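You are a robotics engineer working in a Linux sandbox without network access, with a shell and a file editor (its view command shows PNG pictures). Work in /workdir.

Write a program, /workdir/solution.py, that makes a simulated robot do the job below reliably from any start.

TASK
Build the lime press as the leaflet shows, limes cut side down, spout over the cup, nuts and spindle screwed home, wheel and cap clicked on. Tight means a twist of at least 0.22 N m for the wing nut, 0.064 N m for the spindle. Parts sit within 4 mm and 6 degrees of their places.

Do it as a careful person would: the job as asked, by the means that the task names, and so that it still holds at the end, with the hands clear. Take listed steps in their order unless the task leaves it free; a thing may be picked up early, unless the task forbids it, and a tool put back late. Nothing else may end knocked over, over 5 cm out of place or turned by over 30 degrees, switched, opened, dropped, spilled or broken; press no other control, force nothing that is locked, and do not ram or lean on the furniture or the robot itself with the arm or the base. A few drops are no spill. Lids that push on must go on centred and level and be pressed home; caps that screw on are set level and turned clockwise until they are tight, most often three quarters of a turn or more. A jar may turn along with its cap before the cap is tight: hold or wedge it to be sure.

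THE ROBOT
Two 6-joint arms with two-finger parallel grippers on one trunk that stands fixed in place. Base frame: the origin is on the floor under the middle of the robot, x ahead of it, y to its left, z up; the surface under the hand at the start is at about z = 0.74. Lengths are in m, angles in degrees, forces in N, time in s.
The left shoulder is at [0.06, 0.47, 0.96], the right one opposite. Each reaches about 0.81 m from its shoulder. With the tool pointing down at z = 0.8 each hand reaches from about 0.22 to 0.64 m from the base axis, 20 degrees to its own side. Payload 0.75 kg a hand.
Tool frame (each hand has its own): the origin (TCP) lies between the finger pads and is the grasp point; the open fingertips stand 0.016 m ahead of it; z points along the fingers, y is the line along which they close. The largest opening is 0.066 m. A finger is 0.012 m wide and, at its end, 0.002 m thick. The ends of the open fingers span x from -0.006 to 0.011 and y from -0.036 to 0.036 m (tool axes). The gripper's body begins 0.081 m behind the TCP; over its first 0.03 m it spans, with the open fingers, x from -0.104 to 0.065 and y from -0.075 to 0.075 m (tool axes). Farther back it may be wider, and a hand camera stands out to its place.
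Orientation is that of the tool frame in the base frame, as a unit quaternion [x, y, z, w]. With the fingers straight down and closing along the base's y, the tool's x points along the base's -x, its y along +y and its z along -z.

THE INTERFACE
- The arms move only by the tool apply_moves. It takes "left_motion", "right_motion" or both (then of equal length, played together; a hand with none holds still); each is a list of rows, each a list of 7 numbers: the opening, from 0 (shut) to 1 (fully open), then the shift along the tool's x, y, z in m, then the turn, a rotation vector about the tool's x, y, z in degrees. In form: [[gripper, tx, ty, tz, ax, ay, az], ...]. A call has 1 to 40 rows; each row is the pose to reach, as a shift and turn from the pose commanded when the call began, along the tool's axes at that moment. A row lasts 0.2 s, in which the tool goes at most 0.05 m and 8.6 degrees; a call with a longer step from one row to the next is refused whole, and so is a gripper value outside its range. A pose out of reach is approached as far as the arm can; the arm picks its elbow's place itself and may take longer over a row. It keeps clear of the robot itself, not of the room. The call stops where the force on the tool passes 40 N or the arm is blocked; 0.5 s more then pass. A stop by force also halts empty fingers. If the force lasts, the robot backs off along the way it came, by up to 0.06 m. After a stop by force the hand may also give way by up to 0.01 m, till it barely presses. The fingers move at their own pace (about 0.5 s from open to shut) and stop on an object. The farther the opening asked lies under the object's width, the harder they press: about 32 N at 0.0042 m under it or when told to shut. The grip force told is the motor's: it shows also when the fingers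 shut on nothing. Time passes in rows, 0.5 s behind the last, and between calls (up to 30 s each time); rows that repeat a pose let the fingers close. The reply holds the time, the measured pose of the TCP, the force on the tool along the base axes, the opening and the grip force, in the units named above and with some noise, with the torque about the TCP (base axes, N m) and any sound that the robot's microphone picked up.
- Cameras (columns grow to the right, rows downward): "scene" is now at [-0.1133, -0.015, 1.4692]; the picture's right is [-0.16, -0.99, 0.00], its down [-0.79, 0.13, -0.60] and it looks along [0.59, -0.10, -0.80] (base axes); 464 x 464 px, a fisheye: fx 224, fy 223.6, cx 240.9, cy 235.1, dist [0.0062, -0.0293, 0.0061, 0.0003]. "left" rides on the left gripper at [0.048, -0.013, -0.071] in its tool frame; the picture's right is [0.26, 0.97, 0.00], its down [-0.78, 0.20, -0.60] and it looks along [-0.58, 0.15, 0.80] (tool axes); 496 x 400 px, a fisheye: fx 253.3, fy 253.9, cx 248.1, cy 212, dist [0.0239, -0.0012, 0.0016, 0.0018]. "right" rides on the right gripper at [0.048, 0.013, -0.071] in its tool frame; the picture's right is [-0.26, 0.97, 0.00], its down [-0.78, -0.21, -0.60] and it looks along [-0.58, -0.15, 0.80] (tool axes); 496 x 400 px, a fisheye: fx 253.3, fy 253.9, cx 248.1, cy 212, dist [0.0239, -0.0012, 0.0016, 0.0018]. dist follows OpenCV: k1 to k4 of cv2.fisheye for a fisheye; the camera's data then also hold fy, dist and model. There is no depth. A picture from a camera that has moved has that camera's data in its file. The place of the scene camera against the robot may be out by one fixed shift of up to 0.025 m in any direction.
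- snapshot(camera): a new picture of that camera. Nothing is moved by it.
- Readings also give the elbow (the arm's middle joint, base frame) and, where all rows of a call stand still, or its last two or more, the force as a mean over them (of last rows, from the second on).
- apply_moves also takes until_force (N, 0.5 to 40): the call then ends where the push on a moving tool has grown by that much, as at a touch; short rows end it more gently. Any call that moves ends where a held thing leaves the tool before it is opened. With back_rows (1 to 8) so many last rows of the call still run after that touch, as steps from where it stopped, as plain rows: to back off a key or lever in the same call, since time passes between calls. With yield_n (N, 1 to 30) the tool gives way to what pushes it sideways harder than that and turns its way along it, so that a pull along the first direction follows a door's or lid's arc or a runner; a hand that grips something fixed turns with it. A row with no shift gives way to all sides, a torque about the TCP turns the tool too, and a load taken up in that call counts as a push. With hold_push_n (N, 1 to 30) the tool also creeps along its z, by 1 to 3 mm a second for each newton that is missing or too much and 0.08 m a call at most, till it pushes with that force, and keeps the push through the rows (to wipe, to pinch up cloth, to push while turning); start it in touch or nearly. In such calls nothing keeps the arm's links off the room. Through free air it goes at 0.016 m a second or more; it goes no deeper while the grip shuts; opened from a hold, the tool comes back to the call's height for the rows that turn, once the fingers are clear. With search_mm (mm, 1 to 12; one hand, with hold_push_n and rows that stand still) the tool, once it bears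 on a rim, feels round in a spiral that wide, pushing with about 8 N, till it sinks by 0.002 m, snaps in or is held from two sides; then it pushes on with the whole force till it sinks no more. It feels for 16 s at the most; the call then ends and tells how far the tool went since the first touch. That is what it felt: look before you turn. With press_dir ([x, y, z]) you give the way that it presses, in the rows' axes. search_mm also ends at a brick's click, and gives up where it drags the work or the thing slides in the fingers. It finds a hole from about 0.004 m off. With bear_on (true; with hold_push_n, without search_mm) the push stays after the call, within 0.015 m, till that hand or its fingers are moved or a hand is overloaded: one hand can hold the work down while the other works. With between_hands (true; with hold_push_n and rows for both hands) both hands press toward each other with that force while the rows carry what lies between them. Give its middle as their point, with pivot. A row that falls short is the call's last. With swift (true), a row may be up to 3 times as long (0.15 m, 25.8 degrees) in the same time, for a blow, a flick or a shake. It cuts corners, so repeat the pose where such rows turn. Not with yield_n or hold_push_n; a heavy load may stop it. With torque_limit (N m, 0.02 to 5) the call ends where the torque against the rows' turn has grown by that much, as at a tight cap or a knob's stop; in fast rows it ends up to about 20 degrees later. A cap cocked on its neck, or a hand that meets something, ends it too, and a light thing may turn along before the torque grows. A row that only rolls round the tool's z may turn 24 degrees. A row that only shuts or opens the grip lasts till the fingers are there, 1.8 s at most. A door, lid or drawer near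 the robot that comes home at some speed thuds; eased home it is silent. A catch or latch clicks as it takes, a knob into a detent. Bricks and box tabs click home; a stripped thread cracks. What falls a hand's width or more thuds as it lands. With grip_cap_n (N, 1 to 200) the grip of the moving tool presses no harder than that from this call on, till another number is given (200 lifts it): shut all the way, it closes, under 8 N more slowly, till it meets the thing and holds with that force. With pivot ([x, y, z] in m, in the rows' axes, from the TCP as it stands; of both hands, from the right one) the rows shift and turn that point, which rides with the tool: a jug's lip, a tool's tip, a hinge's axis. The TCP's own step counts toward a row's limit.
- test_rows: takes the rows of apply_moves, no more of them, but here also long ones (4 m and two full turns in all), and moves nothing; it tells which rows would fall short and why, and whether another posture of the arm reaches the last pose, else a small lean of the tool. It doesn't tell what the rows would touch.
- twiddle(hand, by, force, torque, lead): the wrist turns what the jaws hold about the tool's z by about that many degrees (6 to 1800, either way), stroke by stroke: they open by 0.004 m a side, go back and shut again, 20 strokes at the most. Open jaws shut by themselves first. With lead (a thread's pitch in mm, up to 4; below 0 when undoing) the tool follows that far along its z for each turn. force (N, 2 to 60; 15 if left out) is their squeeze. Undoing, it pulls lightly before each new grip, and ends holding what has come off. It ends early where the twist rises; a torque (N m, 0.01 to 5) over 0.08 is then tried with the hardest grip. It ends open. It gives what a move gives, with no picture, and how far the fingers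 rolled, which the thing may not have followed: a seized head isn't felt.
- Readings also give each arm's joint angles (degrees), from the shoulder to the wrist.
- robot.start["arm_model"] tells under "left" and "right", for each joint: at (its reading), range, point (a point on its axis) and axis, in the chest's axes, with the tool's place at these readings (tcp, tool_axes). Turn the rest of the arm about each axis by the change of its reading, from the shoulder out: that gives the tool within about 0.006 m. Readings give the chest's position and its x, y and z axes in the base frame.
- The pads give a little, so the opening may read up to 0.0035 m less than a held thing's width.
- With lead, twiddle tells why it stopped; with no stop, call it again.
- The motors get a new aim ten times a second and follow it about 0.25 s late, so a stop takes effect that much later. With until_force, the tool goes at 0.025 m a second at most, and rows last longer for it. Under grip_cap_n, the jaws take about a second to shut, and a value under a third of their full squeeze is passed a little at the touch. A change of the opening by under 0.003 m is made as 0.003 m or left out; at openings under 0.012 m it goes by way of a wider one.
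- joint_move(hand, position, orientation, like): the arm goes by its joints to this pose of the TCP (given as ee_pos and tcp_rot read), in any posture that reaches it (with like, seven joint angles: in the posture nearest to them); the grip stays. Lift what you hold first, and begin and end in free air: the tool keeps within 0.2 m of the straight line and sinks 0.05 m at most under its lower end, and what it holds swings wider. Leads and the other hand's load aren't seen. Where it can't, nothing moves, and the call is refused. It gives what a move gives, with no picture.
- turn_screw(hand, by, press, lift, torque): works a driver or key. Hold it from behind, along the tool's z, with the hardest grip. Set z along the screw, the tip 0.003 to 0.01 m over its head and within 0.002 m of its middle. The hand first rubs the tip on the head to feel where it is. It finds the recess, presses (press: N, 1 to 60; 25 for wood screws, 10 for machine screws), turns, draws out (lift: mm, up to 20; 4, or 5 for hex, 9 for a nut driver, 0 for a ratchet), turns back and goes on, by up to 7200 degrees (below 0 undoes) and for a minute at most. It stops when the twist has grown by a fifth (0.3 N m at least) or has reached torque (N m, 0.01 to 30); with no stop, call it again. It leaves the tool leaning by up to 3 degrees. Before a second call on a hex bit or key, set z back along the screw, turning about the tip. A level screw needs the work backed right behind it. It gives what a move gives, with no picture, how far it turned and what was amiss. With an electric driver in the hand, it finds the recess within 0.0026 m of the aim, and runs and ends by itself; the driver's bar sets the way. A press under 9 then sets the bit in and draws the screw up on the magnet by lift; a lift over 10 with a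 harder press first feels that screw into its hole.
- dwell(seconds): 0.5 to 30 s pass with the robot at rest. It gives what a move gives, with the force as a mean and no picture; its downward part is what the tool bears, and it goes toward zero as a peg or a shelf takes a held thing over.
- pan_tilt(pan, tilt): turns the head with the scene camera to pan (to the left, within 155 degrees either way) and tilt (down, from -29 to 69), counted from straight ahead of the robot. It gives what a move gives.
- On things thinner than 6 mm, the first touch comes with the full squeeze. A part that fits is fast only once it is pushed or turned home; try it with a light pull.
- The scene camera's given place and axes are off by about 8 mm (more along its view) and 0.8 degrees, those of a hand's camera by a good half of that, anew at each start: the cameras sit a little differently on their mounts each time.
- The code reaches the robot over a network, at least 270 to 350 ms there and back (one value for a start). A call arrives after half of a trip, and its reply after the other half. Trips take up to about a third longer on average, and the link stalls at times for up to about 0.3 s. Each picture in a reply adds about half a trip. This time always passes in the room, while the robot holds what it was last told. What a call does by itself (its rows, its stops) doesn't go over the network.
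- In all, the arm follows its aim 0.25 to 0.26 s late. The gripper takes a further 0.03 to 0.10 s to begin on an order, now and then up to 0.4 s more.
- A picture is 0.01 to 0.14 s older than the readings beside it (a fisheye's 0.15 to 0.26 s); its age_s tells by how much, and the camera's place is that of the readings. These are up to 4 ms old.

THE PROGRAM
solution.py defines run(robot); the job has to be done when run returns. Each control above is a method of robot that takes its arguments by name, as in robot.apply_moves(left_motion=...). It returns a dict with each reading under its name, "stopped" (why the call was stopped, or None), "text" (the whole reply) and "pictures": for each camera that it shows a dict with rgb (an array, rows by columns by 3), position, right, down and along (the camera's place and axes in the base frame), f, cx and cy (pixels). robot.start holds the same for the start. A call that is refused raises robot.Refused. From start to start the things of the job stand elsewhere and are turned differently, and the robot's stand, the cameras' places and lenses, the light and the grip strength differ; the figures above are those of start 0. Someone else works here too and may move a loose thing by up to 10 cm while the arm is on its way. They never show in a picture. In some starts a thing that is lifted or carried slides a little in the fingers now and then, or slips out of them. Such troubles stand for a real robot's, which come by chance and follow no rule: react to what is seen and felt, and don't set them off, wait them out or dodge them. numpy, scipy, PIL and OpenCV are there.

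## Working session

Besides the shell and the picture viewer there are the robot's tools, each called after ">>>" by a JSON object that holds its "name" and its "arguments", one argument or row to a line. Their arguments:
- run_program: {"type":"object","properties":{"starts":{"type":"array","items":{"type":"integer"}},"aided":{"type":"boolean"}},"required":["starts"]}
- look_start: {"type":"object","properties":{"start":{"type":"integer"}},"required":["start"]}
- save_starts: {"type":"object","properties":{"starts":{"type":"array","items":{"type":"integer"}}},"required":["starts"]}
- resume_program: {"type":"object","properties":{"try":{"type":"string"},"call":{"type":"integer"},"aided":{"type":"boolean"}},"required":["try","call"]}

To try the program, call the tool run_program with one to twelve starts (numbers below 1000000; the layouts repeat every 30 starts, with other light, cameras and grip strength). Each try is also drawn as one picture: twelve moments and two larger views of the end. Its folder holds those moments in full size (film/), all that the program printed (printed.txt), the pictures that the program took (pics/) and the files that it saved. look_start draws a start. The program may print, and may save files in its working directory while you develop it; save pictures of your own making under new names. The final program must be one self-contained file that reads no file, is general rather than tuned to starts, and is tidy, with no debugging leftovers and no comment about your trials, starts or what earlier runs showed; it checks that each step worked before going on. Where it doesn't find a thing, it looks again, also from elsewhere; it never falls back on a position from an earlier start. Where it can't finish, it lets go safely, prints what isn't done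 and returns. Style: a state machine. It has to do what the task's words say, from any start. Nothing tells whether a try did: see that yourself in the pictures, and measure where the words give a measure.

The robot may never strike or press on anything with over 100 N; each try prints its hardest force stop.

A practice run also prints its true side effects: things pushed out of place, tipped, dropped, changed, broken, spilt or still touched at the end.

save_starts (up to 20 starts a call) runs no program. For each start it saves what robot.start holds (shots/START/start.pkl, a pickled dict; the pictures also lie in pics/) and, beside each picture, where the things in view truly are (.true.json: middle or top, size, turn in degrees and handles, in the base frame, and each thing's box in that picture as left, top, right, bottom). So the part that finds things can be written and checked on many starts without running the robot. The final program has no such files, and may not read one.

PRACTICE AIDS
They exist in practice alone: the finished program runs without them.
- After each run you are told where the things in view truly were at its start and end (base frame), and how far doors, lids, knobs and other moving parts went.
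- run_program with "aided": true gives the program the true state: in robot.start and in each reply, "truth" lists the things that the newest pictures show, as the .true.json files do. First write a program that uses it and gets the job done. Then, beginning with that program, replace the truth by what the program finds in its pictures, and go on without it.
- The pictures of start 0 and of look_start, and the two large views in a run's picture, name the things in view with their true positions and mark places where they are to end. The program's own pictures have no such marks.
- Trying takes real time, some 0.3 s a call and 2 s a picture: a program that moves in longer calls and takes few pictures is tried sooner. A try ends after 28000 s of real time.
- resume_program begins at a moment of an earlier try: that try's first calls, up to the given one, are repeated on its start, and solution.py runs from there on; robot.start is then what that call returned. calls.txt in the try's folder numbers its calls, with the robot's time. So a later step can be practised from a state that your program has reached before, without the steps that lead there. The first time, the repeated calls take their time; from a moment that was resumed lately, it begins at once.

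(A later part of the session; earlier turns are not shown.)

```bash
cd /workdir && cat src/55_grasps* src/60_plan*
```

```text
# ---------------------------------------------------------------- grasps and seats

PAD_MIDDLE, FINGER_END = 3.2, 16
SLIGHT = (0, -10, 10, -20, 20, -30, 30, -40, 40, 50)
SIDEWAYS = tuple(sign * lean for lean in (50, 70, 90, 110, 130, 140) for sign in (-1, 1))
ALL_ROUND = (0, -15, 15, -30, 30, -40, 40, -60, 60, *SIDEWAYS)


@dataclass(eq=False)
class Grasp:
    """The tool's pose in a part's frame, the width between the pads, the cost of using the grasp at all and the
    cost of seating the part with it."""
    tool: np.ndarray
    width: float
    cost: float
    seating: float

    def holds(self, arm, within):
        """Whether an arm's shut fingers stand about as far apart as they should."""
        return abs(arm.opening + 1.5 * MM - self.width) < within and arm.opening > 0.5 * MM


def pinches(at, width, depth, leans, seating=30, yaws=(0,), cost=0.0, roll=0, pad=PAD_MIDDLE):
    """Grasps about a point of a part (mm), the fingertips a depth beyond it; the part can be seated with those
    that lean no more than the given angle."""
    return [Grasp(pose(axes=turn(Z, yaw * DEG))
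                  @ pose(np.array(at) * MM, turn(Y, roll * DEG) @ turn(Z, np.sign(roll) * np.pi / 2)
                         @ pointing_down(0, lean * DEG))
                  @ pose(np.array([-pad, 0, depth - FINGER_END]) * MM),
                  width * MM, cost, (lean / 25) ** 2 if abs(lean) <= seating else np.inf)
            for lean in leans for yaw in yaws]


def wall_pinches(radius, height, width, depth, yaws):
    return [grasp for side in (1, -1) for grasp in pinches(
        (0, side * radius, height), width, depth, SLIGHT, yaws=[yaw - side * 90 for yaw in yaws])]


def end_pinches(height, depth, leans, over_axis=0.0):
    """Grasps of a lying part by its two end faces."""
    flip = pose((PAD_MIDDLE * MM, 0, 0), turn(Z, np.pi)) @ pose((-PAD_MIDDLE * MM, 0, 0))
    grasps = pinches((over_axis, 0, height / 2), height, depth, leans, -1, cost=1 + over_axis / 2, roll=90)
    return grasps + [Grasp(grasp.tool @ flip, grasp.width, grasp.cost, np.inf) for grasp in grasps]


def skew_pinches(at, width, depth, skew):
    """Grasps of a lying part that are turned to either side of square."""
    frames = [pose(np.array(at) * [1, side, 1] * MM, turn(X, side * skew * DEG)) for side in (1, -1)]
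    square = pinches((0, 0, 0), width, depth, (40, 55, 125, 140, -40, -55, -125, -140))
    return [Grasp(frame @ grasp.tool, width * MM, 3, np.inf) for frame in frames for grasp in square]


GRASPS = {
    "cup": pinches((0, 0, 32), 50.5, 6, ALL_ROUND),
    "strainer": pinches((0, 0, 18), 55, 5.5, SLIGHT),
    "pan": wall_pinches(74.5, 22, 2.7, 8, range(40, 321, 20)),
    "ring": wall_pinches(57.5, 41, 3.5, 10, [0]),
    "sieve": pinches((0, 0, 16), 11, 8, SLIGHT),
    "lime": pinches((0, 0, 7), 44, 3, (0, -12, 12, -25, 25, -38, 38, 50)),
    "plate": pinches((0, 0, 27), 23, 9, SLIGHT),
    "sleeve": (pinches((0, 0, 39), 17.8, 8, SLIGHT, 10) + pinches((0, 0, 36), 17.8, 4, ALL_ROUND[5:], -1)
               + pinches((0, 0, 14), 17.8, 4, SIDEWAYS, -1) + end_pinches(50, 6, (0, -20, 20, -40, 40, -50, 50))),
    "crossbar": pinches((0, 0, 9), 30, 6, SLIGHT, 10, [90]),
    "washer": pinches((0, 0, 1.5), 21.2, 1.5, SLIGHT[:7], 10),
    "nut": (pinches((0, 0, 6.5), 16.9, 4.5, SLIGHT[:7], 0, [90], pad=1) + pinches((0, 0, 16), 39, 4, ALL_ROUND, -1)
            + skew_pinches((0, 0.85, 12.5), 38, 5.5, 20) + end_pinches(11.3, 5, (0, -20, 20))
            + end_pinches(11.3, 3, (-35, 35, -50, 50), 5.5)),
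    "spindle": (pinches((0, 0, 55), 28, 4, [0], pad=1) + pinches((0, 0, 53.5), 28, 10, ALL_ROUND[3:], 50)
                + [grasp for height, width, depth, cost in ((76, 9.2, 9, 1), (76, 9.2, 5, 3.5), (30, 13.8, 8, 1),
                                                            (30, 13.8, 5, 2.5), (12, 13.8, 4, 3))
                   for grasp in pinches((0, 0, height), width, depth, SIDEWAYS, -1, cost=cost)]),
    "wheel": pinches((0, 0, 8), 55.8, 5, SLIGHT, 10),
    "cap": pinches((0, 0, 9), 18, 5, ALL_ROUND, 10) + pinches((0, 0, 17.5), 18, 7, (-50, 50, 58), 0, (0, 5, 10), 2),
}


def is_free(grasp, kind):
    """Whether nothing of a part but the place that is gripped comes against the fingers."""
    x, y, z = carry(inverse(grasp.tool), kind.points).T / MM
    back = FINGER_END - z
    beside = (back > 0) & (x > -1.3 - 0.38 * back) & (x < 9 + 0.27 * back) & (np.abs(y) < grasp.width / MM / 2 + 25)
    return (np.abs(y) - 0.1 * back)[beside].max() < grasp.width / MM / 2 + 1.2


GRASPS = {name: [grasp for grasp in grasps if is_free(grasp, KINDS[name])] for name, grasps in GRASPS.items()}
GRASPS["spout"] = pinches((92, 0, 19), 27.4, 5, SLIGHT, yaws=(0, 180))
GRASPS["rim"] = wall_pinches(57.5, 46, 3.5, 4, [0])
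NUDGES = {"ring": "rim", "plate": "plate"}
SQUEEZES = {"lime": 20}


def symmetries(name):
    """The turns of a part's frame that leave the part as it is."""
    count = {"base": 1, "pan": 1, "spout": 1, "crossbar": 2, "nut": 2}.get(name, 24)
    return pose(axes=turn(Z, np.arange(count) * 2 * np.pi / count))


@dataclass(eq=False)
class Seat:
    """Where a part belongs (mm, in the base's frame), how far above that it begins to go in, its play there, how
    far above its place it is let go, and the part that it goes into, if that isn't the base."""
    name: str
    place: tuple
    entry: float
    play: float
    release: float = 0
    guide: str = None

    def on(self, base):
        return base.frame @ pose(np.array(self.place) * MM)

    def offset(self, thing, base):
        """Where a thing is, in mm from its place."""
        return (inverse(self.on(base)) @ thing.frame)[:3, 3] / MM


@dataclass
class Thread:
    """The pitch of a threaded part, the twist that it is tightened to, the turn of a stroke, the most strokes that it
    can take, and how wide the fingers open to go back."""
    pitch: float
    tight: float
    sweep: float
    strokes: int
    opening: float


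THREADS = {"nut": Thread(1.25 * MM, 0.22, 180 * DEG, 22, 50 * MM),
           "spindle": Thread(4 * MM, 0.11, 280 * DEG, 12, 42 * MM)}
PUSH_FITS = {"wheel": 30, "cap": 19}
POSTS = (-POST_SPAN, POST_SPAN)
SEATS = [Seat("cup", (CUP_AHEAD, 0, 15), 4, 1.5), Seat("strainer", (CUP_AHEAD, 0, 44), 11, 2, guide="cup"),
         Seat("pan", (0, 0, 66), 6, 1.2), Seat("ring", (0, 0, 76), 7, 1.6, guide="pan"),
         Seat("sieve", (0, 0, 76), 50, 1.8, guide="ring"),
         *[Seat("lime", turn(Z, yaw * DEG) @ (30, 0, 80), 8, 2, 2, "ring") for yaw in (0, 120, 240)],
         Seat("plate", (0, 0, 105.6), 20.4, 1.8, guide="ring"),
         *[Seat("sleeve", (0, y, 112), 83, 0.8) for y in POSTS], Seat("crossbar", (0, 0, 162), 33, 0.9),
         *[Seat("washer", (0, y, 178), 17, 0.8, 2) for y in POSTS],
         *[Seat("nut", (0, y, 181), 14, 0.8, 10) for y in POSTS],
         Seat("spindle", (0, 0, 148.3), 33.7, 1.2, 28, "crossbar"),
         Seat("wheel", (0, 0, 209.8), 26.5, 0.8, guide="crossbar"), Seat("cap", (0, 0, 227.3), 9.3, 0.8, guide="wheel")]


# ---------------------------------------------------------------- keeping clear

def skin(sections, spacing):
    """Points (m) on a solid given in mm by its cross-sections: z, least and most x, least and most y."""
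    sections, points = np.array(sections, float), []
    for z in np.linspace(sections[0, 0], sections[-1, 0], int(np.ptp(sections[:, 0]) / spacing) + 2):
        x0, x1, y0, y1 = (np.interp(-z, -sections[:, 0], column) for column in sections[:, 1:].T)
        xs, ys = (np.linspace(low, high, int((high - low) / 9) + 2) for low, high in ((x0, x1), (y0, y1)))
        points += [(x, y, z) for x in xs for y in ys if z == sections[0, 0] or x in (x0, x1) or y in (y0, y1)]
    return np.array(points) * MM


FINGER = skin([(16, -1.3, 9, 0, 2.3), (-36, -21, 23, 5, 25), (-50, -26, 28, 6, 26), (-70, -23, 23, 6, 26)], 6)
GRIPPER = np.concatenate([skin(sections, 12) for sections in (
    [(-70, -26, 26, -80, 80), (-104, -26, 26, -80, 80)], [(-68, 30, 62, -27, 27), (-82, 30, 70, -27, 27)],
    [(-91, -95, -30, -27, 27), (-108, -109, -30, -27, 27), (-135, -111, -30, -27, 27)],
    [(-128, -38, 38, -38, 38), (-210, -38, 38, -38, 38)])])
MARGINS = np.array([0, 2, 4, 7, 11, 18])
TALLEST_LOOSE = 0.045
MAP_CORNER, MAP_SIZE = np.array([0, -0.85]), (960, 1800)


def hand_points(opening):
    finger = FINGER + [0, opening / 2, 0]
    return np.concatenate([finger, finger * [1, -1, 1], GRIPPER])


def map_cells(points):
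    return tuple(np.clip((points[..., k] - MAP_CORNER[k]) / MM + 0.5, 0, MAP_SIZE[k] - 1).astype(np.int32)
                 for k in range(2))


def height_map(things):
    """The height of the things over the table in cells of a millimetre, in steps of a tenth."""
    heights = np.zeros(MAP_SIZE, np.int16)
    for thing in things:
        points = np.concatenate([thing.points, carry(thing.frame, thing.kind.edge_points)])
        own, cells = np.zeros_like(heights), map_cells(points)
        np.maximum.at(own, cells, ((points[:, 2] - TABLE) / MM * 10).astype(np.int16))
        window = tuple(slice(max(cell.min() - 35, 0), cell.max() + 35) for cell in cells)
        kernel = np.ones((int(3 * thing.kind.spacing / MM) | 1,) * 2, np.uint8)
        heights[window] = np.maximum(heights[window], cv2.morphologyEx(own[window], cv2.MORPH_CLOSE, kernel))
    return heights


def widened(image, by):
    return cv2.dilate(image, cv2.getStructuringElement(cv2.MORPH_ELLIPSE, (2 * by + 1, 2 * by + 1)))


class Terrain:
    """What stands on the table, what is planned to, and the robot's trunk, as height maps widened by margins."""

    def __init__(self, things, arms, planned=()):
        heights = height_map(things)
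        if planned:
            heights = np.maximum(heights, widened(height_map(planned), 8))
        heights[:175] = np.maximum(heights[:175], 1050)
        for arm in arms:
            cv2.circle(heights, tuple(int(cell) for cell in map_cells(arm.shoulder)[::-1]), 110, 2700, -1)
        self.maps = [heights]
        for step in np.diff(MARGINS):
            self.maps.append(widened(self.maps[-1], int(step)))

    def gaps(self, points, level=0):
        """How high points are over what lies under them."""
        return points[..., 2] - TABLE - self.maps[level][map_cells(points)] * (MM / 10)

    def room(self, arm, q, points):
        """The widest margin (mm) that points riding on the tool have in each posture, or -1."""
        elbow, wrist, _, tools = chain(arm.shoulder, q)
        along, across = np.array(list(itertools.product(np.linspace(0, 0.6, 8), (-0.025, 0, 0.025)))).T[..., None]
        sideways = unit(np.cross(elbow - wrist, Z))
        forearm = wrist[:, None] + along * (elbow - wrist)[:, None] + across * sideways[:, None] - 0.05 * Z
        room = np.full(len(q), -1)
        for first in range(0, len(q), 1000):
            left = np.arange(first, min(first + 1000, len(q)))
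            left = left[self.gaps(forearm[left], -1).min(1) > 0]
            placed = carry(tools[left].astype(np.float32), points).astype(np.float32)
            for level, margin in enumerate(MARGINS):
                clear = self.gaps(placed, level).min(1, initial=1) > -1.2 * MM
                left, placed = left[clear], placed[clear]
                room[left] = margin
        return room


def raised(arm, q, height):
    """The posture with the tool at a height, drawn toward the shoulder as far as the reach demands."""
    tool = arm.tool_at(q)
    tool[2, 3] = max(height, tool[2, 3])
    wrist = tool[:3, 3] - HAND * tool[:3, 2] - arm.shoulder
    most = np.sqrt(max(max(WRIST_REACH, length(chain(arm.shoulder, q)[1] - arm.shoulder)) ** 2 - wrist[2] ** 2, 0))
    tool[:2, 3] -= unit(wrist[:2]) * max(length(wrist[:2]) - most, 0)
    up = arm.solve(tool)
    up[5] = q[5] + wrap(up[5] - q[5])
    return np.clip(up, np.minimum(JOINT_LOW, q), np.maximum(JOINT_HIGH, q))


def joint_line(arm, start, end, step=0.028):
    """Postures between two, the first left out."""
    tools = arm.tool_at(np.linspace(start, end, 9))
    way = length(np.diff(tools[:, :3, 3], axis=0)).sum()
    spin = length(rotation_vector(np.swapaxes(tools[:-1, :3, :3], 1, 2) @ tools[1:, :3, :3])).sum()
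    return np.linspace(start, end, int(max(way / step, spin / (7 * DEG))) + 2)[1:]


def route(arm, start, goal, terrain, points):
    """Postures that take points riding on the tool up, over whatever is in the way, and down to a goal."""
    heights = [arm.tool_at(q)[2, 3] for q in (start, goal)]
    for level in max(heights) + np.array([0, 0.025, 0.05, 0.08, 0.11, 0.15, 0.19, 0.24, 0.3]):
        up, down = ([raised(arm, q, z) for z in np.linspace(low, level, int((level - low) / 0.025) + 2)]
                    for q, low in zip((start, goal), heights))
        if np.isnan([up[-1], down[-1]]).any():
            break
        across = joint_line(arm, up[-1], down[-1], 0.015)
        swept_points = carry(arm.tool_at(across), points)
        lowest = terrain.gaps(swept_points, -1).min()
        if len(across) > 5:
            lowest = min(lowest, swept_points[..., 2].min() - TABLE - TALLEST_LOOSE)
        if lowest > 14 * MM and terrain.room(arm, np.array([*up[3:], *across, *down[1:]]), points).min() >= 0:
            rise, fall = (leg[1:] if level > low + 2 * MM else [] for leg, low in zip((up, down), heights))
            return np.array([*rise, *rise[-1:], *joint_line(arm, up[-1], down[-1]), *fall[::-1], goal])
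    raise Failed(f"the {arm.side} arm has no free way")


# ---------------------------------------------------------------- planning transfers

FINGER_GAP, TIGHT_GAP, RELEASE_GAP = 7 * MM, 3.5 * MM, 2 * MM
BRUSHING = np.array([2, 4, 6]) * MM


def opening_for(grasp, gap=FINGER_GAP):
    return min(grasp.width + 2 * gap, FULL_OPENING)


def posture_cost(arm, tools, rise):
    """How awkward it is for an arm to come down by a height onto tool poses."""
    q, above_q = arm.solve(tools), arm.solve(shifted(tools, rise * Z))
    margin = np.minimum(joint_margin(q), joint_margin(above_q)) / DEG
    lean = angle_between(tools[..., :3, 2], -Z) / DEG
    cost = (np.maximum(20 - margin, 0) / 10) ** 2 + (lean / 40) ** 2 + (q[..., 3] / 1.5) ** 2 + (q[..., 5] / 4) ** 2
    return q, np.where(margin > 2, cost, np.inf)


def grasp_costs(arm, name, frames, terrain, gap=TIGHT_GAP, rise=0.04, along=np.zeros(3)):
    """For each frame of a part and each grasp, the least cost over the part's symmetries, and that symmetry.
    Fingers that close along a given direction cost less."""
    grasps = GRASPS[name]
    tools = frames[:, None, None] @ symmetries(name)[:, None] @ np.array([grasp.tool for grasp in grasps])
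    costs = np.full(tools.shape[:3], np.inf)
    slant = np.abs(tools[..., 2, 1])
    usable = (tools[..., 2, 2] < -0.45) & (slant < np.where(np.arange(len(frames)) == 0, 0.75, 0.1)[:, None, None])
    for index, grasp in enumerate(grasps):
        chosen = usable[:, :, index]
        q, cost = posture_cost(arm, tools[:, :, index][chosen], rise)
        able = np.isfinite(cost)
        room = terrain.room(arm, q[able], hand_points(opening_for(grasp, gap)))
        cost[able] += np.where(room < 0, np.inf, 16 / (room + 2.0))
        costs[:, :, index][chosen] = cost + grasp.cost + (slant[:, :, index][chosen] / 0.3) ** 2
    costs -= 15 * (tools[..., :3, 1] @ along) ** 2
    return costs.min(1), costs.argmin(1)


def within_reach(name, frames, arms, terrain):
    """For each frame of a part, whether an arm can take it from there."""
    return np.any([np.isfinite(grasp_costs(arm, name, frames, terrain)[0]).any(1) for arm in arms], 0)


def can_take(thing, arms, terrain):
    return within_reach(thing.name, thing.frame[None], arms, terrain)[0]


def terrain_in_turn(name, site, things, arms):
    """The fixtures, and the press on a site as far as it is built when the last part of a name has its turn."""
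    press = [Thing("base", site)]
    last = max(index for index, seat in enumerate(SEATS) if seat.name == name)
    press += [Thing(seat.name, seat.on(press[0])) for seat in SEATS[:last]]
    return Terrain([thing for thing in things if thing.name in FIXTURES], arms, press)


def staging_frames(thing, arms, taken, area):
    """Ways to put a thing down for a while: where both arms reach, near the building arm, and near the thing."""
    kind, taken = thing.kind, taken.copy()
    (x0, x1), (y0, y1) = map_cells(area)
    taken[:x0] = taken[x1:] = taken[:, :y0] = taken[:, y1:] = True
    free = cv2.distanceTransform((~taken).astype(np.uint8), cv2.DIST_L2, 3) * MM
    spots = np.array(list(itertools.product(*[np.arange(low, high, 0.02) for low, high in area.T])))
    shapes = []
    for rest in kind.rests[thing.name == "spindle":]:
        sweep = 2 * np.pi / (len(symmetries(thing.name)) if rest[2, 2] > 0.99 else 1)
        shapes += [kind.resting(turn(Z, yaw) @ rest, np.zeros(2))
                   for yaw in np.arange(0, sweep - DEG, min(sweep / 12, 30 * DEG) if sweep > 1 else 1)]
    shapes, shifts = np.array(shapes), np.column_stack([spots, np.zeros(len(spots))])
    outlines = carry(shapes, kind.points[::len(kind.points) // 120 + 1])
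    spare = np.array([free[map_cells(outline + shifts[:, None])].min(1) for outline in outlines])
    roomiest = np.where(spare.max(0) > 0.013, np.minimum(spare.max(0), 0.04), -np.inf)
    reach = np.array([length(spots - arm.shoulder[:2]) for arm in arms])
    away, chosen = length(spots - thing.middle[:2]), set()
    for rank, count in ((reach.max(0), 7), (np.abs(reach[0] - 0.42) + 0.3 * away, 4),
                        (away + np.maximum(reach.min(0) - 0.5, 0), 3)):
        rank = rank - 1.5 * roomiest
        for _ in range(count):
            chosen.add(index := rank.argmin())
            rank[length(spots - spots[index]) < 0.03] += 1
    frames = [shifted(shape, shifts[index]) for index in chosen for shape in shapes[spare[:, index] > 0.013]]
    return np.array(frames).reshape(-1, 4, 4)


@dataclass
class Transfer:
    """One arm takes a thing by a grasp and puts it down; the turns pick among the thing's symmetries."""
    arm: Arm
    thing: Thing
    seat: Seat = None
    grasp: Grasp = None
    start_turn: np.ndarray = field(default_factory=pose)
    end_turn: np.ndarray = field(default_factory=pose)
    goal: np.ndarray = None


def plan_transfer(thing, seat, base, arms, terrain, staging, mishaps, at_once=True):
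    """The first of the cheapest transfers that bring a thing to its seat, by way of staging frames if need be.
    Where nothing else will do, the back of a finger may brush what stands beside the thing."""
    name, grasps, turns = thing.name, GRASPS[thing.name], symmetries(thing.name)
    frames = np.concatenate([thing.frame[None], staging])
    seating = np.array([grasp.seating for grasp in grasps])
    goal = seat.on(base)
    last, last_turn = grasp_costs(arms[0], name, shifted(goal, Z * seat.release * MM)[None], terrain, RELEASE_GAP,
                                  (25 + seat.entry - seat.release) * MM)
    last = last[0] + seating if at_once else seating
    costs, best_turns = zip(*[grasp_costs(arm, name, frames, terrain) for arm in arms])
    for arm, cost, best_turn in zip(arms, costs, best_turns):
        for overlap in BRUSHING:
            shut = np.isinf(cost[0])
            brushing, brushing_turn = grasp_costs(arm, name, frames[:1], terrain, TIGHT_GAP - overlap)
            cost[0, shut], best_turn[0, shut] = brushing[0, shut] + 20 + 3 * overlap / MM, brushing_turn[0, shut]
        cost += [3 * mishaps[arm, grasp] for grasp in grasps]
    direct = costs[0] + last
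    remaining = direct.min(1)
    moves = np.array([(cost[:, None] + cost).min(-1) for cost in costs]) + 5
    moves += 2 * length(frames[:, None, :3, 3] - frames[:, :3, 3])
    moves[:, :, 0] = np.inf
    for _ in range(2):
        remaining = np.minimum(remaining, (moves + remaining).min((0, 2)))
    first = moves[:, 0] + remaining
    if at_once and direct[0].min() <= first.min() and np.isfinite(direct[0].min()):
        g = direct[0].argmin()
        return Transfer(arms[0], thing, seat, grasps[g], turns[best_turns[0][0, g]], turns[last_turn[0, g]])
    if not np.isfinite(first.min()):
        raise Lost(thing, "can't be brought to its place as it seems to lie")
    a, f = np.unravel_index(first.argmin(), first.shape)
    g = (costs[a][0] + costs[a][f]).argmin()
    start_turn, goal = turns[best_turns[a][0, g]], frames[f] @ turns[best_turns[a][f, g]]
    return Transfer(arms[a], thing, None, grasps[g], start_turn, goal=goal)


def plan_put_down(transfer, terrain, frames):
    """The transfer that sets a thing, held as it is, on the handiest of some frames."""
    arm, name = transfer.arm, transfer.thing.name
    costs, turns = (table[:, GRASPS[name].index(transfer.grasp)] for table in grasp_costs(arm, name, frames, terrain))
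    best = (costs + 10 * length(frames[:, :3, 3] - arm.tool[:3, 3])).argmin()
    if not np.isfinite(costs[best]):
        raise Failed(f"there is no place to put the {name} down")
    return replace(transfer, seat=None, goal=frames[best] @ symmetries(name)[turns[best]])


# ---------------------------------------------------------------- planning where the base stands

ROD_HOLD = 168


def base_awkwardness(frames, arm):
    """How far the building arm is from easy reach of a base; infinite where it can't work on it."""
    spots = carry(frames, np.array([(0, 0, 0), (0, -POST_SPAN, 0), (0, POST_SPAN, 0), (CUP_AHEAD, 0, 0)]) * MM)
    reach = length(spots[..., :2] - arm.shoulder[:2])
    spare = np.minimum(np.array([0.515, 0.53, 0.53, 0.57]) - reach, reach - 0.27).min(-1)
    return np.where(spare > 0, (np.maximum(0.05 - spare, 0) / 0.02) ** 2, np.inf)


def slide(start, end, count=12):
    """Frames of the base on its way over the table."""
    share = np.linspace(0, 1, count)
    spin = wrap(bearing(end[:3, 0]) - bearing(start[:3, 0]))
    return pose(start[:3, 3] + share[:, None] * (end - start)[:3, 3], turn(Z, share * spin) @ start[:3, :3])


def swept(frames, points):
    """Which points the base's plate passes over on its way, with a margin that grows along it."""
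    corners = np.array(rounded(BASE_OUTLINE, 25))[::3] * MM
    normals = unit(np.roll(corners, -1, 0) - corners)[:, ::-1] * [1, -1]
    inside = np.zeros(len(points), bool)
    for back, margin in zip(inverse(frames), np.linspace(4 * MM, 18 * MM, len(frames))):
        inside |= (carry(back, points)[:, :2] @ normals.T - (corners * normals).sum(1)).max(1) < margin
    return inside


def swept_cells(frames):
    cells = np.argwhere(np.ones((MAP_SIZE[0] // 4, MAP_SIZE[1] // 4))) * 4 * MM + MAP_CORNER + 2 * MM
    inside = swept(frames, np.column_stack([cells, np.full(len(cells), TABLE)]))
    return np.kron(inside.reshape(MAP_SIZE[0] // 4, -1), np.ones((4, 4), bool))


def rod_holds(frames, arms, terrain):
    """The cost, and for each arm the tool's pose in the base's frame, of the best two-handed hold along a way."""
    options = []
    for arm in arms:
        holds = np.array([pose((0, y * MM, 0)) @ grasp.tool for y in POSTS
                          for grasp in pinches((0, 0, ROD_HOLD), 7.6, 8, (35, 45, 55), yaws=range(0, 360, 15))])
        q, cost = posture_cost(arm, frames[::len(frames) // 4, None] @ holds, 0.045)
        cost = cost.max(0)
        for index in np.flatnonzero(np.isfinite(cost)):
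            if terrain.room(arm, q[:, index], hand_points(0.03)).min() < MARGINS[-2]:
                cost[index] = np.inf
        options.append([(cost[index], holds[index]) for index in np.argsort(cost)[:12] if np.isfinite(cost[index])])
    hand = hand_points(0.03)[::6]
    for (a, first), (b, second) in sorted(itertools.product(*options), key=lambda pair: pair[0][0] + pair[1][0]):
        if length(carry(first, hand)[:, None] - carry(second, hand)).min() > 0.035:
            return a + b, (first, second)
    return np.inf, None


def plan_drag(base, things, arms, area):
    """Frames that take the base to where the left arm can build on it, with the least to clear out of the way."""
    grid = np.array(list(itertools.product(np.arange(0.28, 0.6, 0.015), np.arange(0, 0.4, 0.015),
                                           np.arange(-90, 91, 10) * DEG)))
    ends = pose(np.column_stack([grid[:, :2], np.full(len(grid), base.frame[2, 3])]),
                turn(Z, grid[:, 2]) @ base.frame[:3, :3])
    rods = carry(ends, np.array([(0, y, 0) for y in POSTS]) * MM)
    stretch = np.maximum(length(rods[..., :2] - arms[1].shoulder[:2]).min(1) - 0.67, 0)
    crowding = np.maximum(0.115 - rods[..., 1].min(1), 0)
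    cost = (base_awkwardness(ends, arms[0]) + (stretch / 0.025) ** 2 + (crowding / 0.025) ** 2
            + 12 * length(grid[:, :2] - base.frame[:2, 3]) + 1.5 * grid[:, 2] ** 2)
    cost[carry(ends, base.kind.corners[::9])[..., 0].min(1) < area[0, 0] - 0.005] = np.inf
    others = [thing for thing in things if thing is not base]
    outlines = [thing.points[::len(thing.points) // 150 + 1] for thing in others]
    owners = np.repeat(np.arange(len(others)), [len(outline) for outline in outlines])
    tolls = np.array([np.inf if thing.name in FIXTURES else 2 for thing in others])
    tried = [index for index in np.argsort(cost)[:500] if np.isfinite(cost[index])]
    for index in tried:
        cost[index] += tolls[np.unique(owners[swept(slide(base.frame, ends[index]), np.concatenate(outlines))])].sum()
    fixtures = [thing for thing in others if thing.name in FIXTURES]
    terrain, before = Terrain(fixtures, arms), Terrain([base, *fixtures], arms)
    shut_in = [thing for thing in others
               if thing not in fixtures and not can_take(thing, arms, before) and can_take(thing, arms, terrain)]
    for index in sorted(tried, key=lambda index: cost[index])[:40]:
        frames, after = slide(base.frame, ends[index]), Terrain(fixtures, arms, [Thing("base", ends[index])])
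        if np.isfinite(cost[index]) and all(can_take(thing, arms, after) for thing in shut_in):
            if rod_holds(frames, arms, terrain)[0] < 9:
                return frames
    raise Failed("there is no way to bring the base within reach")
```

```bash
cd /workdir && cat src/70_cell* src/10_arm*
```

```text
# ---------------------------------------------------------------- the work cell: moving and looking

SIGHT = unit(np.array([-0.3, 0, 0.95]))
SEEN = 0.2


def refit(thing, views, others, *spreads, upright=False):
    """Fits a thing anew to close views and gives the score. Of several spreads, a wider one has to fit clearly
    better; the first may take a thing to stand upright. A round thing keeps its turn about its axis."""
    near = [other for other in others if other is not thing
            and length(other.middle - thing.middle) < 0.08 + thing.kind.radius + other.kind.radius]
    starts = [thing.frame] * len(spreads)
    if thing.name == "lime":
        spreads = [spread * [1, 1, 1, 0.02, 0.02, 0.02] for spread in spreads]
    if upright and angle_between(thing.frame[:3, 2], Z) < 20 * DEG:
        starts[0] = pose(thing.middle, swung(thing.frame[:3, :3], Z)) @ pose(-thing.kind.middle)
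    fits = [fit_pose(thing.kind, start, views, spread, near) for start, spread in zip(starts, spreads)]
    frame, score = fits[np.argmax([score - 0.025 * index for index, (_, score) in enumerate(fits)])]
    if len(symmetries(thing.name)) > 2:
        frame[:3, :3] = swung(thing.frame[:3, :3], frame[:3, 2])
    thing.frame = frame
    return score


def settle(thing, others):
    """Levels a thing that seems a little tilted, and raises it if it seems sunk into what it lies on."""
    ups = (np.array(thing.kind.rests)[:, 2] @ symmetries(thing.name)[:, :3, :3]).reshape(-1, 3) @ thing.frame[:3, :3].T
    up = ups[ups[:, 2].argmax()]
    if angle_between(up, Z) < 15 * DEG:
        thing.frame = pose(thing.middle, swing(up, Z) @ thing.frame[:3, :3]) @ pose(-thing.kind.middle)
    thing.frame = shifted(thing.frame, np.clip(support_under(thing, others) - thing.points[:, 2].min(), 0, 0.008) * Z)


class Cell:
    """The arms and what is known of the things on the table."""

    def __init__(self, robot):
        self.robot = robot
        self.arms = [Arm(robot, "left"), Arm(robot, "right")]
        self.things, self.area = [], WORK_AREA.copy()
        self.held, self.in_hand, self.gripped = None, None, None

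    def named(self, name):
        return [thing for thing in self.things if thing.name == name]

    @property
    def base(self):
        return self.named("base")[0]

    def besides(self, *things):
        return [thing for thing in self.things if thing not in things]

    def terrain(self, *without):
        return Terrain(self.besides(self.held, *without), self.arms)

    def move(self, arm, path, **options):
        """Follows postures through free air; a stop or an emptied hand is trouble."""
        width = arm.opening
        stopped = arm.follow(path, **options)
        if self.held and arm.grip == 0:
            self.held.frame = arm.tool @ self.in_hand
            if arm.opening < max(width - 6 * MM, 0.8 * MM):
                dropped, self.held = self.held, None
                dropped.kind.reckon_with_falls()
                raise Lost(dropped, "has slipped out of the fingers")
        if stopped:
            raise Failed(f"the {arm.side} arm was stopped: {stopped}")

    def go(self, arm, tool, step=0.015, rest=2, level_first=False):
        self.move(arm, arm.line(arm.tool, tool, step, level_first), rest=rest)
        miss = (arm.tool - tool)[:3, 3]
        if arm.force[2] > 1.6 * BEARING and miss[2] > 2 * MM or rest and length(miss) > 13 * MM:
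            raise Failed(f"the {arm.side} hand has met something")

    def ease(self, arm, tool, heights, within, step=0.002):
        """Comes down through heights (mm) over a pose in small steps, each of which corrects the one before."""
        for height in heights:
            self.go(arm, shifted(tool, height * MM * Z), step, rest=1)
        for _ in range(4):
            if length((arm.tool - tool)[:2, 3]) < within or arm.force[2] > BEARING:
                break
            self.go(arm, shifted(tool, heights[-1] * MM * Z), step, rest=1)

    def touch(self, arm, tool, step=0.002, rest=2):
        """Moves toward a pose that something may be in the way of."""
        self.move(arm, arm.line(arm.intended, tool, step), rest=rest, free=False)

    def bear_down(self, arm, most, force=BEARING, step=2.5 * MM):
        """Lowers the hand in steps until it presses with a force, has sunk so far, or something has snapped on."""
        top = arm.tool
        for depth in np.arange(step, most + force / STIFFNESS, step):
            if arm.force[2] > force or arm.snapped or (top - arm.tool)[2, 3] > most:
                break
            self.touch(arm, shifted(top, -depth * Z), step / 2, rest=1)

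    def lift(self, arm, least, step=0.01, rest=0):
        """Draws the hand up until it and its load are above whatever lies under them."""
        gap = self.terrain().gaps(carry(arm.tool, self.load(arm)), 1).min()
        low, rise = arm.tool[2, 3], np.clip(0.008 - gap, least, 0.11)
        heights = np.linspace(low, low + rise, int(rise / step) + 2)[1:]
        self.move(arm, [raised(arm, arm.q, height) for height in heights], rest=rest)

    def load(self, arm):
        """Points of the hand and of what it holds, in the tool frame."""
        points = hand_points(arm.opening)
        if self.held and arm.grip == 0:
            surface = self.held.kind.points
            points = np.concatenate([points, carry(self.in_hand, surface[::len(surface) // 300 + 1])])
        return points

    @staticmethod
    def regain_aim(arm):
        """Makes the aim of an arm that was stopped known again, a little higher up."""
        if arm.adrift:
            arm.jump(raised(arm, arm.q, arm.tool[2, 3] + 0.008))

    def travel(self, arm, tool, alone=True):
        """Takes an arm to a tool pose over everything in the way, the other arm being parked first."""
        if alone:
            self.park(self.arms[arm is self.arms[0]])
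        self.regain_aim(arm)
        self.move(arm, route(arm, arm.q, arm.solve(tool), self.terrain(), self.load(arm)), rest=3)

    def park(self, arm):
        if length(arm.tool[:3, 3] - parking(arm)[:3, 3]) > 0.03:
            self.travel(arm, parking(arm), alone=False)

    def beside(self, arm, tool, rise, aloft=0):
        """A pose above a tool pose and to one side, for a second angle of view, with a free way across; where the
        arm can, it is higher by so much again."""
        sides = np.array([(0, 0.03, 0), (0, -0.03, 0), (0.025, 0, 0), (-0.025, 0, 0), (0, 0, 0)]) @ tool[:3, :3].T
        terrain, points, options = self.terrain(), np.concatenate([self.load(arm), hand_points(0)]), []
        for side, extra in itertools.product(sides * [1, 1, 0], (0, 0.02, 0.045, 0.08)):
            tools = shifted(tool, np.outer((1, 0.5, 0), side) + (rise + extra) * Z)
            q, cost = posture_cost(arm, tools, 0)
            if np.isfinite(cost).all():
                cramped = 40 / (terrain.room(arm, q, points).min() + 1.001)
                options.append((cost[0] + cramped + 100 * abs(extra - aloft) + 130 * (0.03 - length(side)), tools[0]))
        return min(options, key=lambda option: option[0], default=(0, tool))[1]

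    def look_at(self, point, distance, count=2, avoid=()):
        """Pictures of a point, from directions that differ from each other and from those to avoid."""
        axes = pointing_down(np.arange(0, 360, 20)[:, None] * DEG, np.array([-20, -5, 10, 25, 40]) * DEG)
        axes, terrain, options = axes.reshape(-1, 3, 3), self.terrain(), []
        hand = hand_points(FULL_OPENING) + 8 * MM * Z
        for arm, farther in itertools.product(self.arms, (0, 0.05, 0.1)):
            tools = pose(point - axes @ (SIGHT * (distance + farther) + arm.mount[:3, 3]), axes)
            q, cost = posture_cost(arm, tools, 0)
            able = np.flatnonzero(np.isfinite(cost))
            for index in able[terrain.room(arm, q[able], hand) == MARGINS[-1]]:
                line = point + np.linspace(0.015, distance + farther, 60)[:, None] * -(axes[index] @ SIGHT)
                options.append((cost[index] + 30 * farther + 4 * (terrain.gaps(line).min() < 0), arm, tools[index]))
        views, rays = [], list(avoid)
        while options and len(views) < count:
            _, arm, tool = min(options, key=lambda option: option[0] + sum(
                8 * max(1 - angle_between(option[2][:3, :3] @ SIGHT, ray) / (40 * DEG), 0) for ray in rays))
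            options = [option for option in options if option[1] is arm]
            arm.grip = 1.0
            self.travel(arm, tool)
            views.append(arm.look())
            rays.append(tool[:3, :3] @ SIGHT)
        return views

    def inspect(self, thing):
        """Finds from near by how a thing lies that is about at its known place, and gives the fit's score."""
        views = self.look_at(thing.middle, 0.13 + thing.kind.radius)
        if views:
            thing.score = judge(thing, views, self.things)
        if views and thing.score < SURE and thing.kind.small:
            thing.score = explore(thing, views, self.things)
        return thing.score

    def sight_spout(self, pan):
        """Finds from some way off how the pan lies and where its spout points."""
        views = self.look_at(carry(pan.frame, np.array([0.085, 0, 0.026])), 0.2)
        if refit(pan, views, self.things, freedom(4, 1.5, 0.5, 3), freedom(8, 6, 5, 3), upright=True) > SEEN:
            aim_spout(pan, views)
        if refit(pan, views, self.things, freedom(1.5, 1, 0.5, 3)) < SEEN:
            raise Lost(pan)
        return views

    def track_press(self, views, spread):
        """Fits the base anew and takes what is built on it along; a held part may hide too much of it for that."""
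        base, built = self.base, [thing for thing in self.things if thing.seat]
        before = base.frame
        if refit(base, views, self.besides(self.held), spread) < SEEN:
            base.frame = before
            if not self.held and not built:
                raise Lost(base)
        for thing in built:
            thing.frame = base.frame @ inverse(before) @ thing.frame

    def look_past_held(self, arm):
        """A picture, by which it is fitted how the held thing lies in the hand."""
        thing, view = self.held, arm.look()
        thing.frame = view.tool @ self.gripped
        axes, lever = view.tool[:3, :3], thing.middle - carry(view.tool, np.array([PAD_MIDDLE, 0, 10]) * MM)
        about_pads = np.block([[axes, np.cross(axes.T, lever).T], [0 * axes, axes]]) * np.repeat([MM, DEG], 3)
        spreads = about_pads * (2.5, 1.2, 1.5, 2, 3, 2.5), about_pads * (7, 2, 7, 6, 20, 8)
        thing.score = refit(thing, [view], [], *spreads)
        if thing.score > SEEN:
            self.in_hand = inverse(view.tool) @ thing.frame
            slide = self.in_hand @ inverse(self.gripped)
            if length(slide[:3, 3]) > 3.5 * MM or length(rotation_vector(slide[:3, :3])) > 5 * DEG:
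                self.gripped = self.in_hand
        thing.frame = view.tool @ self.in_hand
        view.load = [Thing(thing.name, thing.frame)]
        return view


def parking(arm):
    return pose((0.3, 0.4 * arm.sign, 1.03), pointing_down())


def move_both(arms, paths):
    """Takes both arms along tool poses together."""
    rows = {}
    for arm, tools in zip(arms, paths):
        aims = arm.aims_for(arm.solve(np.array([*tools, tools[-1], tools[-1]])))
        rows[f"{arm.side}_motion"] = arm.rows(arm.tool_at(arm.aim), arm.tool_at(np.array(aims)))
        arm.aim = aims[-1]
    reply = arms[0].robot.apply_moves(**rows)
    for arm in arms:
        arm.take_reading(reply)
        if reply["stopped"]:
            arm.lose_aim()
    return reply["stopped"]


# ---------------------------------------------------------------- arms

UPPER_ARM = np.array([0.05955, 0, 0.3])
FOREARM = 0.3
HAND = 0.1997
FULL_OPENING, FULL_SQUEEZE = 0.066, 200
JOINT_LOW = np.array([-120, -100, 22, -130, 6, -170]) * DEG
JOINT_HIGH = np.array([120, 71, 172, 130, 122, 170]) * DEG
WRIST_REACH = 0.585
BEARING, STIFFNESS = 9, 0.9 / MM
STICKING = np.array([0.12, 0.74, 0.37, 0.1, 0.19, 0.15]) * DEG
DROOP = np.array([(0, 0.1, 0, 0, 0.07, 0), (0, 0.165, 0.135, 1, 0.7, 0)]) * DEG


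def chain(shoulder, q):
    """Elbow, wrist, joint axes and tool pose for joint angles q (..., 6)."""
    q = np.moveaxis(np.asarray(q), -1, 0)
    waist = turn(Z, q[0])
    elbow = shoulder + waist @ turn(Y, q[1]) @ UPPER_ARM
    fore = waist @ turn(Y, q[1] + q[2])
    wrist = elbow + FOREARM * fore[..., 2]
    rolled = fore @ turn(Z, q[3])
    tool = rolled @ turn(Y, q[4]) @ turn(Z, q[5])
    axes = np.stack([waist[..., 2], waist[..., 1], waist[..., 1],
                     fore[..., 2], rolled[..., 1], tool[..., 2]], -2)
    return elbow, wrist, axes, pose(wrist + HAND * tool[..., 2], tool)


def joints_for(shoulder, tool):
    """Joint angles for tool poses, with the elbow up and the wrist bent down; NaN where they are out of reach."""
    wrist = tool[..., :3, 3] - HAND * tool[..., :3, 2] - shoulder
    upper, bend = length(UPPER_ARM), np.arctan2(UPPER_ARM[0], UPPER_ARM[2])
    cosine = (length(wrist) ** 2 - upper ** 2 - FOREARM ** 2) / (2 * upper * FOREARM)
    fold = np.arccos(np.where(np.abs(cosine) <= 1, cosine, np.nan))
    waist = bearing(wrist)
    lift = (np.arctan2(length(wrist[..., :2]), wrist[..., 2]) - bend
            - np.arctan2(FOREARM * np.sin(fold), upper + FOREARM * np.cos(fold)))
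    m = np.swapaxes(turn(Z, waist) @ turn(Y, lift + fold + bend), -1, -2) @ tool[..., :3, :3]
    return np.stack([waist, lift, fold + bend, np.arctan2(m[..., 1, 2], m[..., 0, 2]),
                     np.arccos(np.clip(m[..., 2, 2], -1, 1)), np.arctan2(m[..., 2, 1], -m[..., 2, 0])], -1)


def joint_margin(q):
    """Angle left to the nearest joint limit, the stretched elbow or the straight wrist."""
    return np.nan_to_num(np.minimum(q - JOINT_LOW, JOINT_HIGH - q).min(-1), nan=-1)


def jacobian(shoulder, q):
    elbow, wrist, axes, tool = chain(shoulder, q)
    pivots = np.array([shoulder, shoulder, elbow, wrist, wrist, wrist])
    return np.hstack([np.cross(axes, tool[:3, 3] - pivots), axes]).T


def weight_torques(shoulder, q):
    """Rough torque of the arm's own weight about each joint."""
    elbow, wrist, axes, tool = chain(shoulder, q)
    hand = wrist + 0.1 * tool[..., :3, 2]
    at_wrist = 6.0 * (hand - wrist)
    at_elbow = 6.0 * (hand - elbow) + 4.4 * (wrist - elbow)
    at_shoulder = at_elbow + 17.0 * (elbow - shoulder)
    levers = np.stack([at_shoulder, at_shoulder, at_elbow, at_wrist, at_wrist, at_wrist], -2)
    return (axes * np.cross(levers, -Z)).sum(-1)


class Arm:
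    """One arm. Poses are true ones: the motors' offsets and their friction are allowed for."""

    def __init__(self, robot, side):
        self.robot, self.side = robot, side
        self.sign = 1 if side == "left" else -1
        self.shoulder = np.array(robot.start["chest position"]) + [0.06, 0.47 * self.sign, 0]
        self.reading_signs = np.array([-self.sign, 1, 1, -self.sign, 1, -self.sign])
        self.offset, self.sag = np.zeros(6), np.zeros(6)
        self.take_reading(robot.start)
        picture = robot.start["pictures"][side]
        self.mount = inverse(self.tool) @ given_camera(picture)
        self.aim = self.motor.copy()
        self.wanted = self.motor.copy()
        self.heading = np.zeros(6)
        self.learnt_lag = np.zeros(6)
        self.grip, self.snapped, self.adrift = 1.0, False, True

    def take_reading(self, reply):
        """Merges the joint, elbow and tool readings into the motors' angles."""
        self.reply = reply
        read = {name: np.array(reply[f"{self.side}_{name}"])
                for name in ("joint angles", "ee_pos", "tcp_rot", "elbow", "opening", "grip_force", "contact_force")}
        q = np.delete(read["joint angles"], 2) * DEG * self.reading_signs
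        elbow, _, axes, tool = chain(self.shoulder, q)
        spin = rotation_vector(Rotation.from_quat(read["tcp_rot"]).as_matrix() @ tool[:3, :3].T)
        elbow_slope = np.cross(axes, elbow - self.shoulder).T * [1, 1, 0, 0, 0, 0]
        slope = np.vstack([jacobian(self.shoulder, q), elbow_slope, np.eye(6)])
        miss = np.concatenate([read["ee_pos"] - tool[:3, 3], spin, read["elbow"] - elbow, np.zeros(6)])
        noise = np.repeat([0.1 * MM, 0.05 * DEG, 0.2 * MM, 0.04 * DEG, 0.04 * DEG], 3)
        self.motor = q + np.linalg.lstsq(slope / noise[:, None], miss / noise, rcond=None)[0]
        self.opening, self.squeeze = float(read["opening"]), float(read["grip_force"])
        self.force = read["contact_force"]

    def true_angles(self, motor):
        return motor + self.offset + self.sag * weight_torques(self.shoulder, motor)

    def motor_angles(self, q):
        return q - self.offset - self.sag * weight_torques(self.shoulder, q - self.offset)

    def tool_at(self, q):
        return chain(self.shoulder, q)[3]

    @property
    def q(self):
        return self.true_angles(self.motor)

    @property
    def tool(self):
        return self.tool_at(self.q)

    @property
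    def intended(self):
        return self.tool_at(self.true_angles(self.wanted))

    def solve(self, tool):
        return joints_for(self.shoulder, tool)

    def lag(self, motor, heading):
        """How far the joints stay from their aim after moving the given way."""
        return DROOP[0] + DROOP[1] * weight_torques(self.shoulder, motor) + self.learnt_lag - heading * STICKING

    def play(self, rows, **options):
        """One call of rows; returns why the robot stopped or fell short, or None."""
        self.take_reading(self.robot.apply_moves(**{f"{self.side}_motion": rows}, **options))
        self.listen(self.reply)
        stopped = self.reply["stopped"] or ("out of reach" if "out of reach" in self.reply["text"] else None)
        if stopped:
            self.lose_aim()
        return stopped

    def listen(self, reply):
        self.snapped = self.snapped or any(sound in str(reply.get("heard")) for sound in ("snap", "click"))

    def send(self, aims, **options):
        """Plays motor aims as rows."""
        tools = self.tool_at(np.array([self.aim, *aims]))
        steps = np.concatenate([tools[:1], *[between(a, b, 0.048, 8.4 * DEG) for a, b in zip(tools, tools[1:])]])
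        for first in range(0, len(steps) - 1, 40):
            if stopped := self.play(self.rows(steps[first], steps[first + 1:first + 41]), **options):
                return stopped
        self.aim = aims[-1]
        return None

    def rows(self, start, tools):
        steps = inverse(start) @ tools
        turns = rotation_vector(steps[:, :3, :3]) / DEG
        return np.column_stack([np.full(len(steps), self.grip), steps[:, :3, 3], turns]).tolist()

    def lose_aim(self):
        """After a stop the robot aims at about where it is."""
        self.wanted, self.heading, self.adrift = self.motor.copy(), np.zeros(6), True
        self.aim = self.motor - self.lag(self.motor, self.heading)

    def relax(self):
        """Takes the push off by aiming at where the arm is."""
        self.wanted, self.heading = self.motor.copy(), np.zeros(6)
        self.send([self.motor - self.lag(self.motor, self.heading)] * 2)

    def aims_for(self, path):
        """Motor aims that make the joints pass through the true angles of a path."""
        aims = []
        for motor in self.motor_angles(np.asarray(path)):
            self.heading = np.clip(self.heading + (motor - self.wanted) / (0.05 * DEG), -1, 1)
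            self.wanted = motor
            aims.append(motor - self.lag(motor, self.heading))
        return aims

    def follow(self, path, rest=1, free=True, **options):
        """Moves through true joint angles. A move in free air begins where the arm is, not where it was meant to
        be, and the lag at its end is learnt."""
        if free:
            self.wanted = self.motor.copy()
        aims = self.aims_for(path)
        stopped = self.send(aims + aims[-1:] * rest, **options)
        if free and rest and not stopped and self.force[2] < BEARING:
            miss = np.clip(self.motor - self.wanted, -0.6 * DEG, 0.6 * DEG)
            self.learnt_lag = np.clip(self.learnt_lag + 0.25 * miss, -0.8 * DEG, 0.8 * DEG)
            self.wanted = self.motor.copy()
        return stopped

    def line(self, start, goal, step=0.02, level_first=False):
        """True joint angles along the straight way between tool poses, or first across and then down."""
        stops = [start, shifted(goal, (start - goal)[2, 3] * Z), goal] if level_first else [start, goal]
        path = self.solve(np.concatenate([between(a, b, step) for a, b in zip(stops, stops[1:])]))
        if joint_margin(path).min() < -3 * DEG:
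            raise Failed(f"the {self.side} arm can't reach")
        return path

    def jump(self, q):
        """Goes by the joints to true angles; afterwards the aim is known exactly."""
        self.heading, self.adrift = np.zeros(6), False
        aim = self.motor_angles(q) - self.lag(q, self.heading)
        tool = self.tool_at(aim)
        like = np.insert(aim * self.reading_signs / DEG, 2, 0)
        self.take_reading(self.robot.joint_move(
            hand=self.side, position=tool[:3, 3].tolist(),
            orientation=Rotation.from_matrix(tool[:3, :3]).as_quat().tolist(), like=like.tolist()))
        self.aim, self.wanted = aim, self.motor.copy()

    def roll(self, angle, step, advance=0.0, **options):
        """Sets the fingers, advances along the hand's axis and turns about it."""
        angles = np.linspace(0, angle, int(abs(angle) / step) + 2)[0 if advance else 1:]
        rows = [[self.grip] + [0] * 6] + [[self.grip, 0, 0, advance, 0, 0, float(angle / DEG)] for angle in angles]
        self.aim, self.wanted = (self.solve(self.tool_at(q) @ pose(advance * Z)) + [0, 0, 0, 0, 0, angle]
                                 for q in (self.aim, self.wanted))
        return self.play(rows, **options)

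    def set_opening(self, width, rest=2, **options):
        self.grip = float(np.clip(width / FULL_OPENING, 0, 1))
        self.send([self.aim] * rest, **options)

    def shut(self, force=FULL_SQUEEZE):
        self.set_opening(0, grip_cap_n=force)

    def look(self):
        reply = self.robot.snapshot(camera=self.side)
        self.listen(reply)
        return View(reply["pictures"][self.side], self)
```

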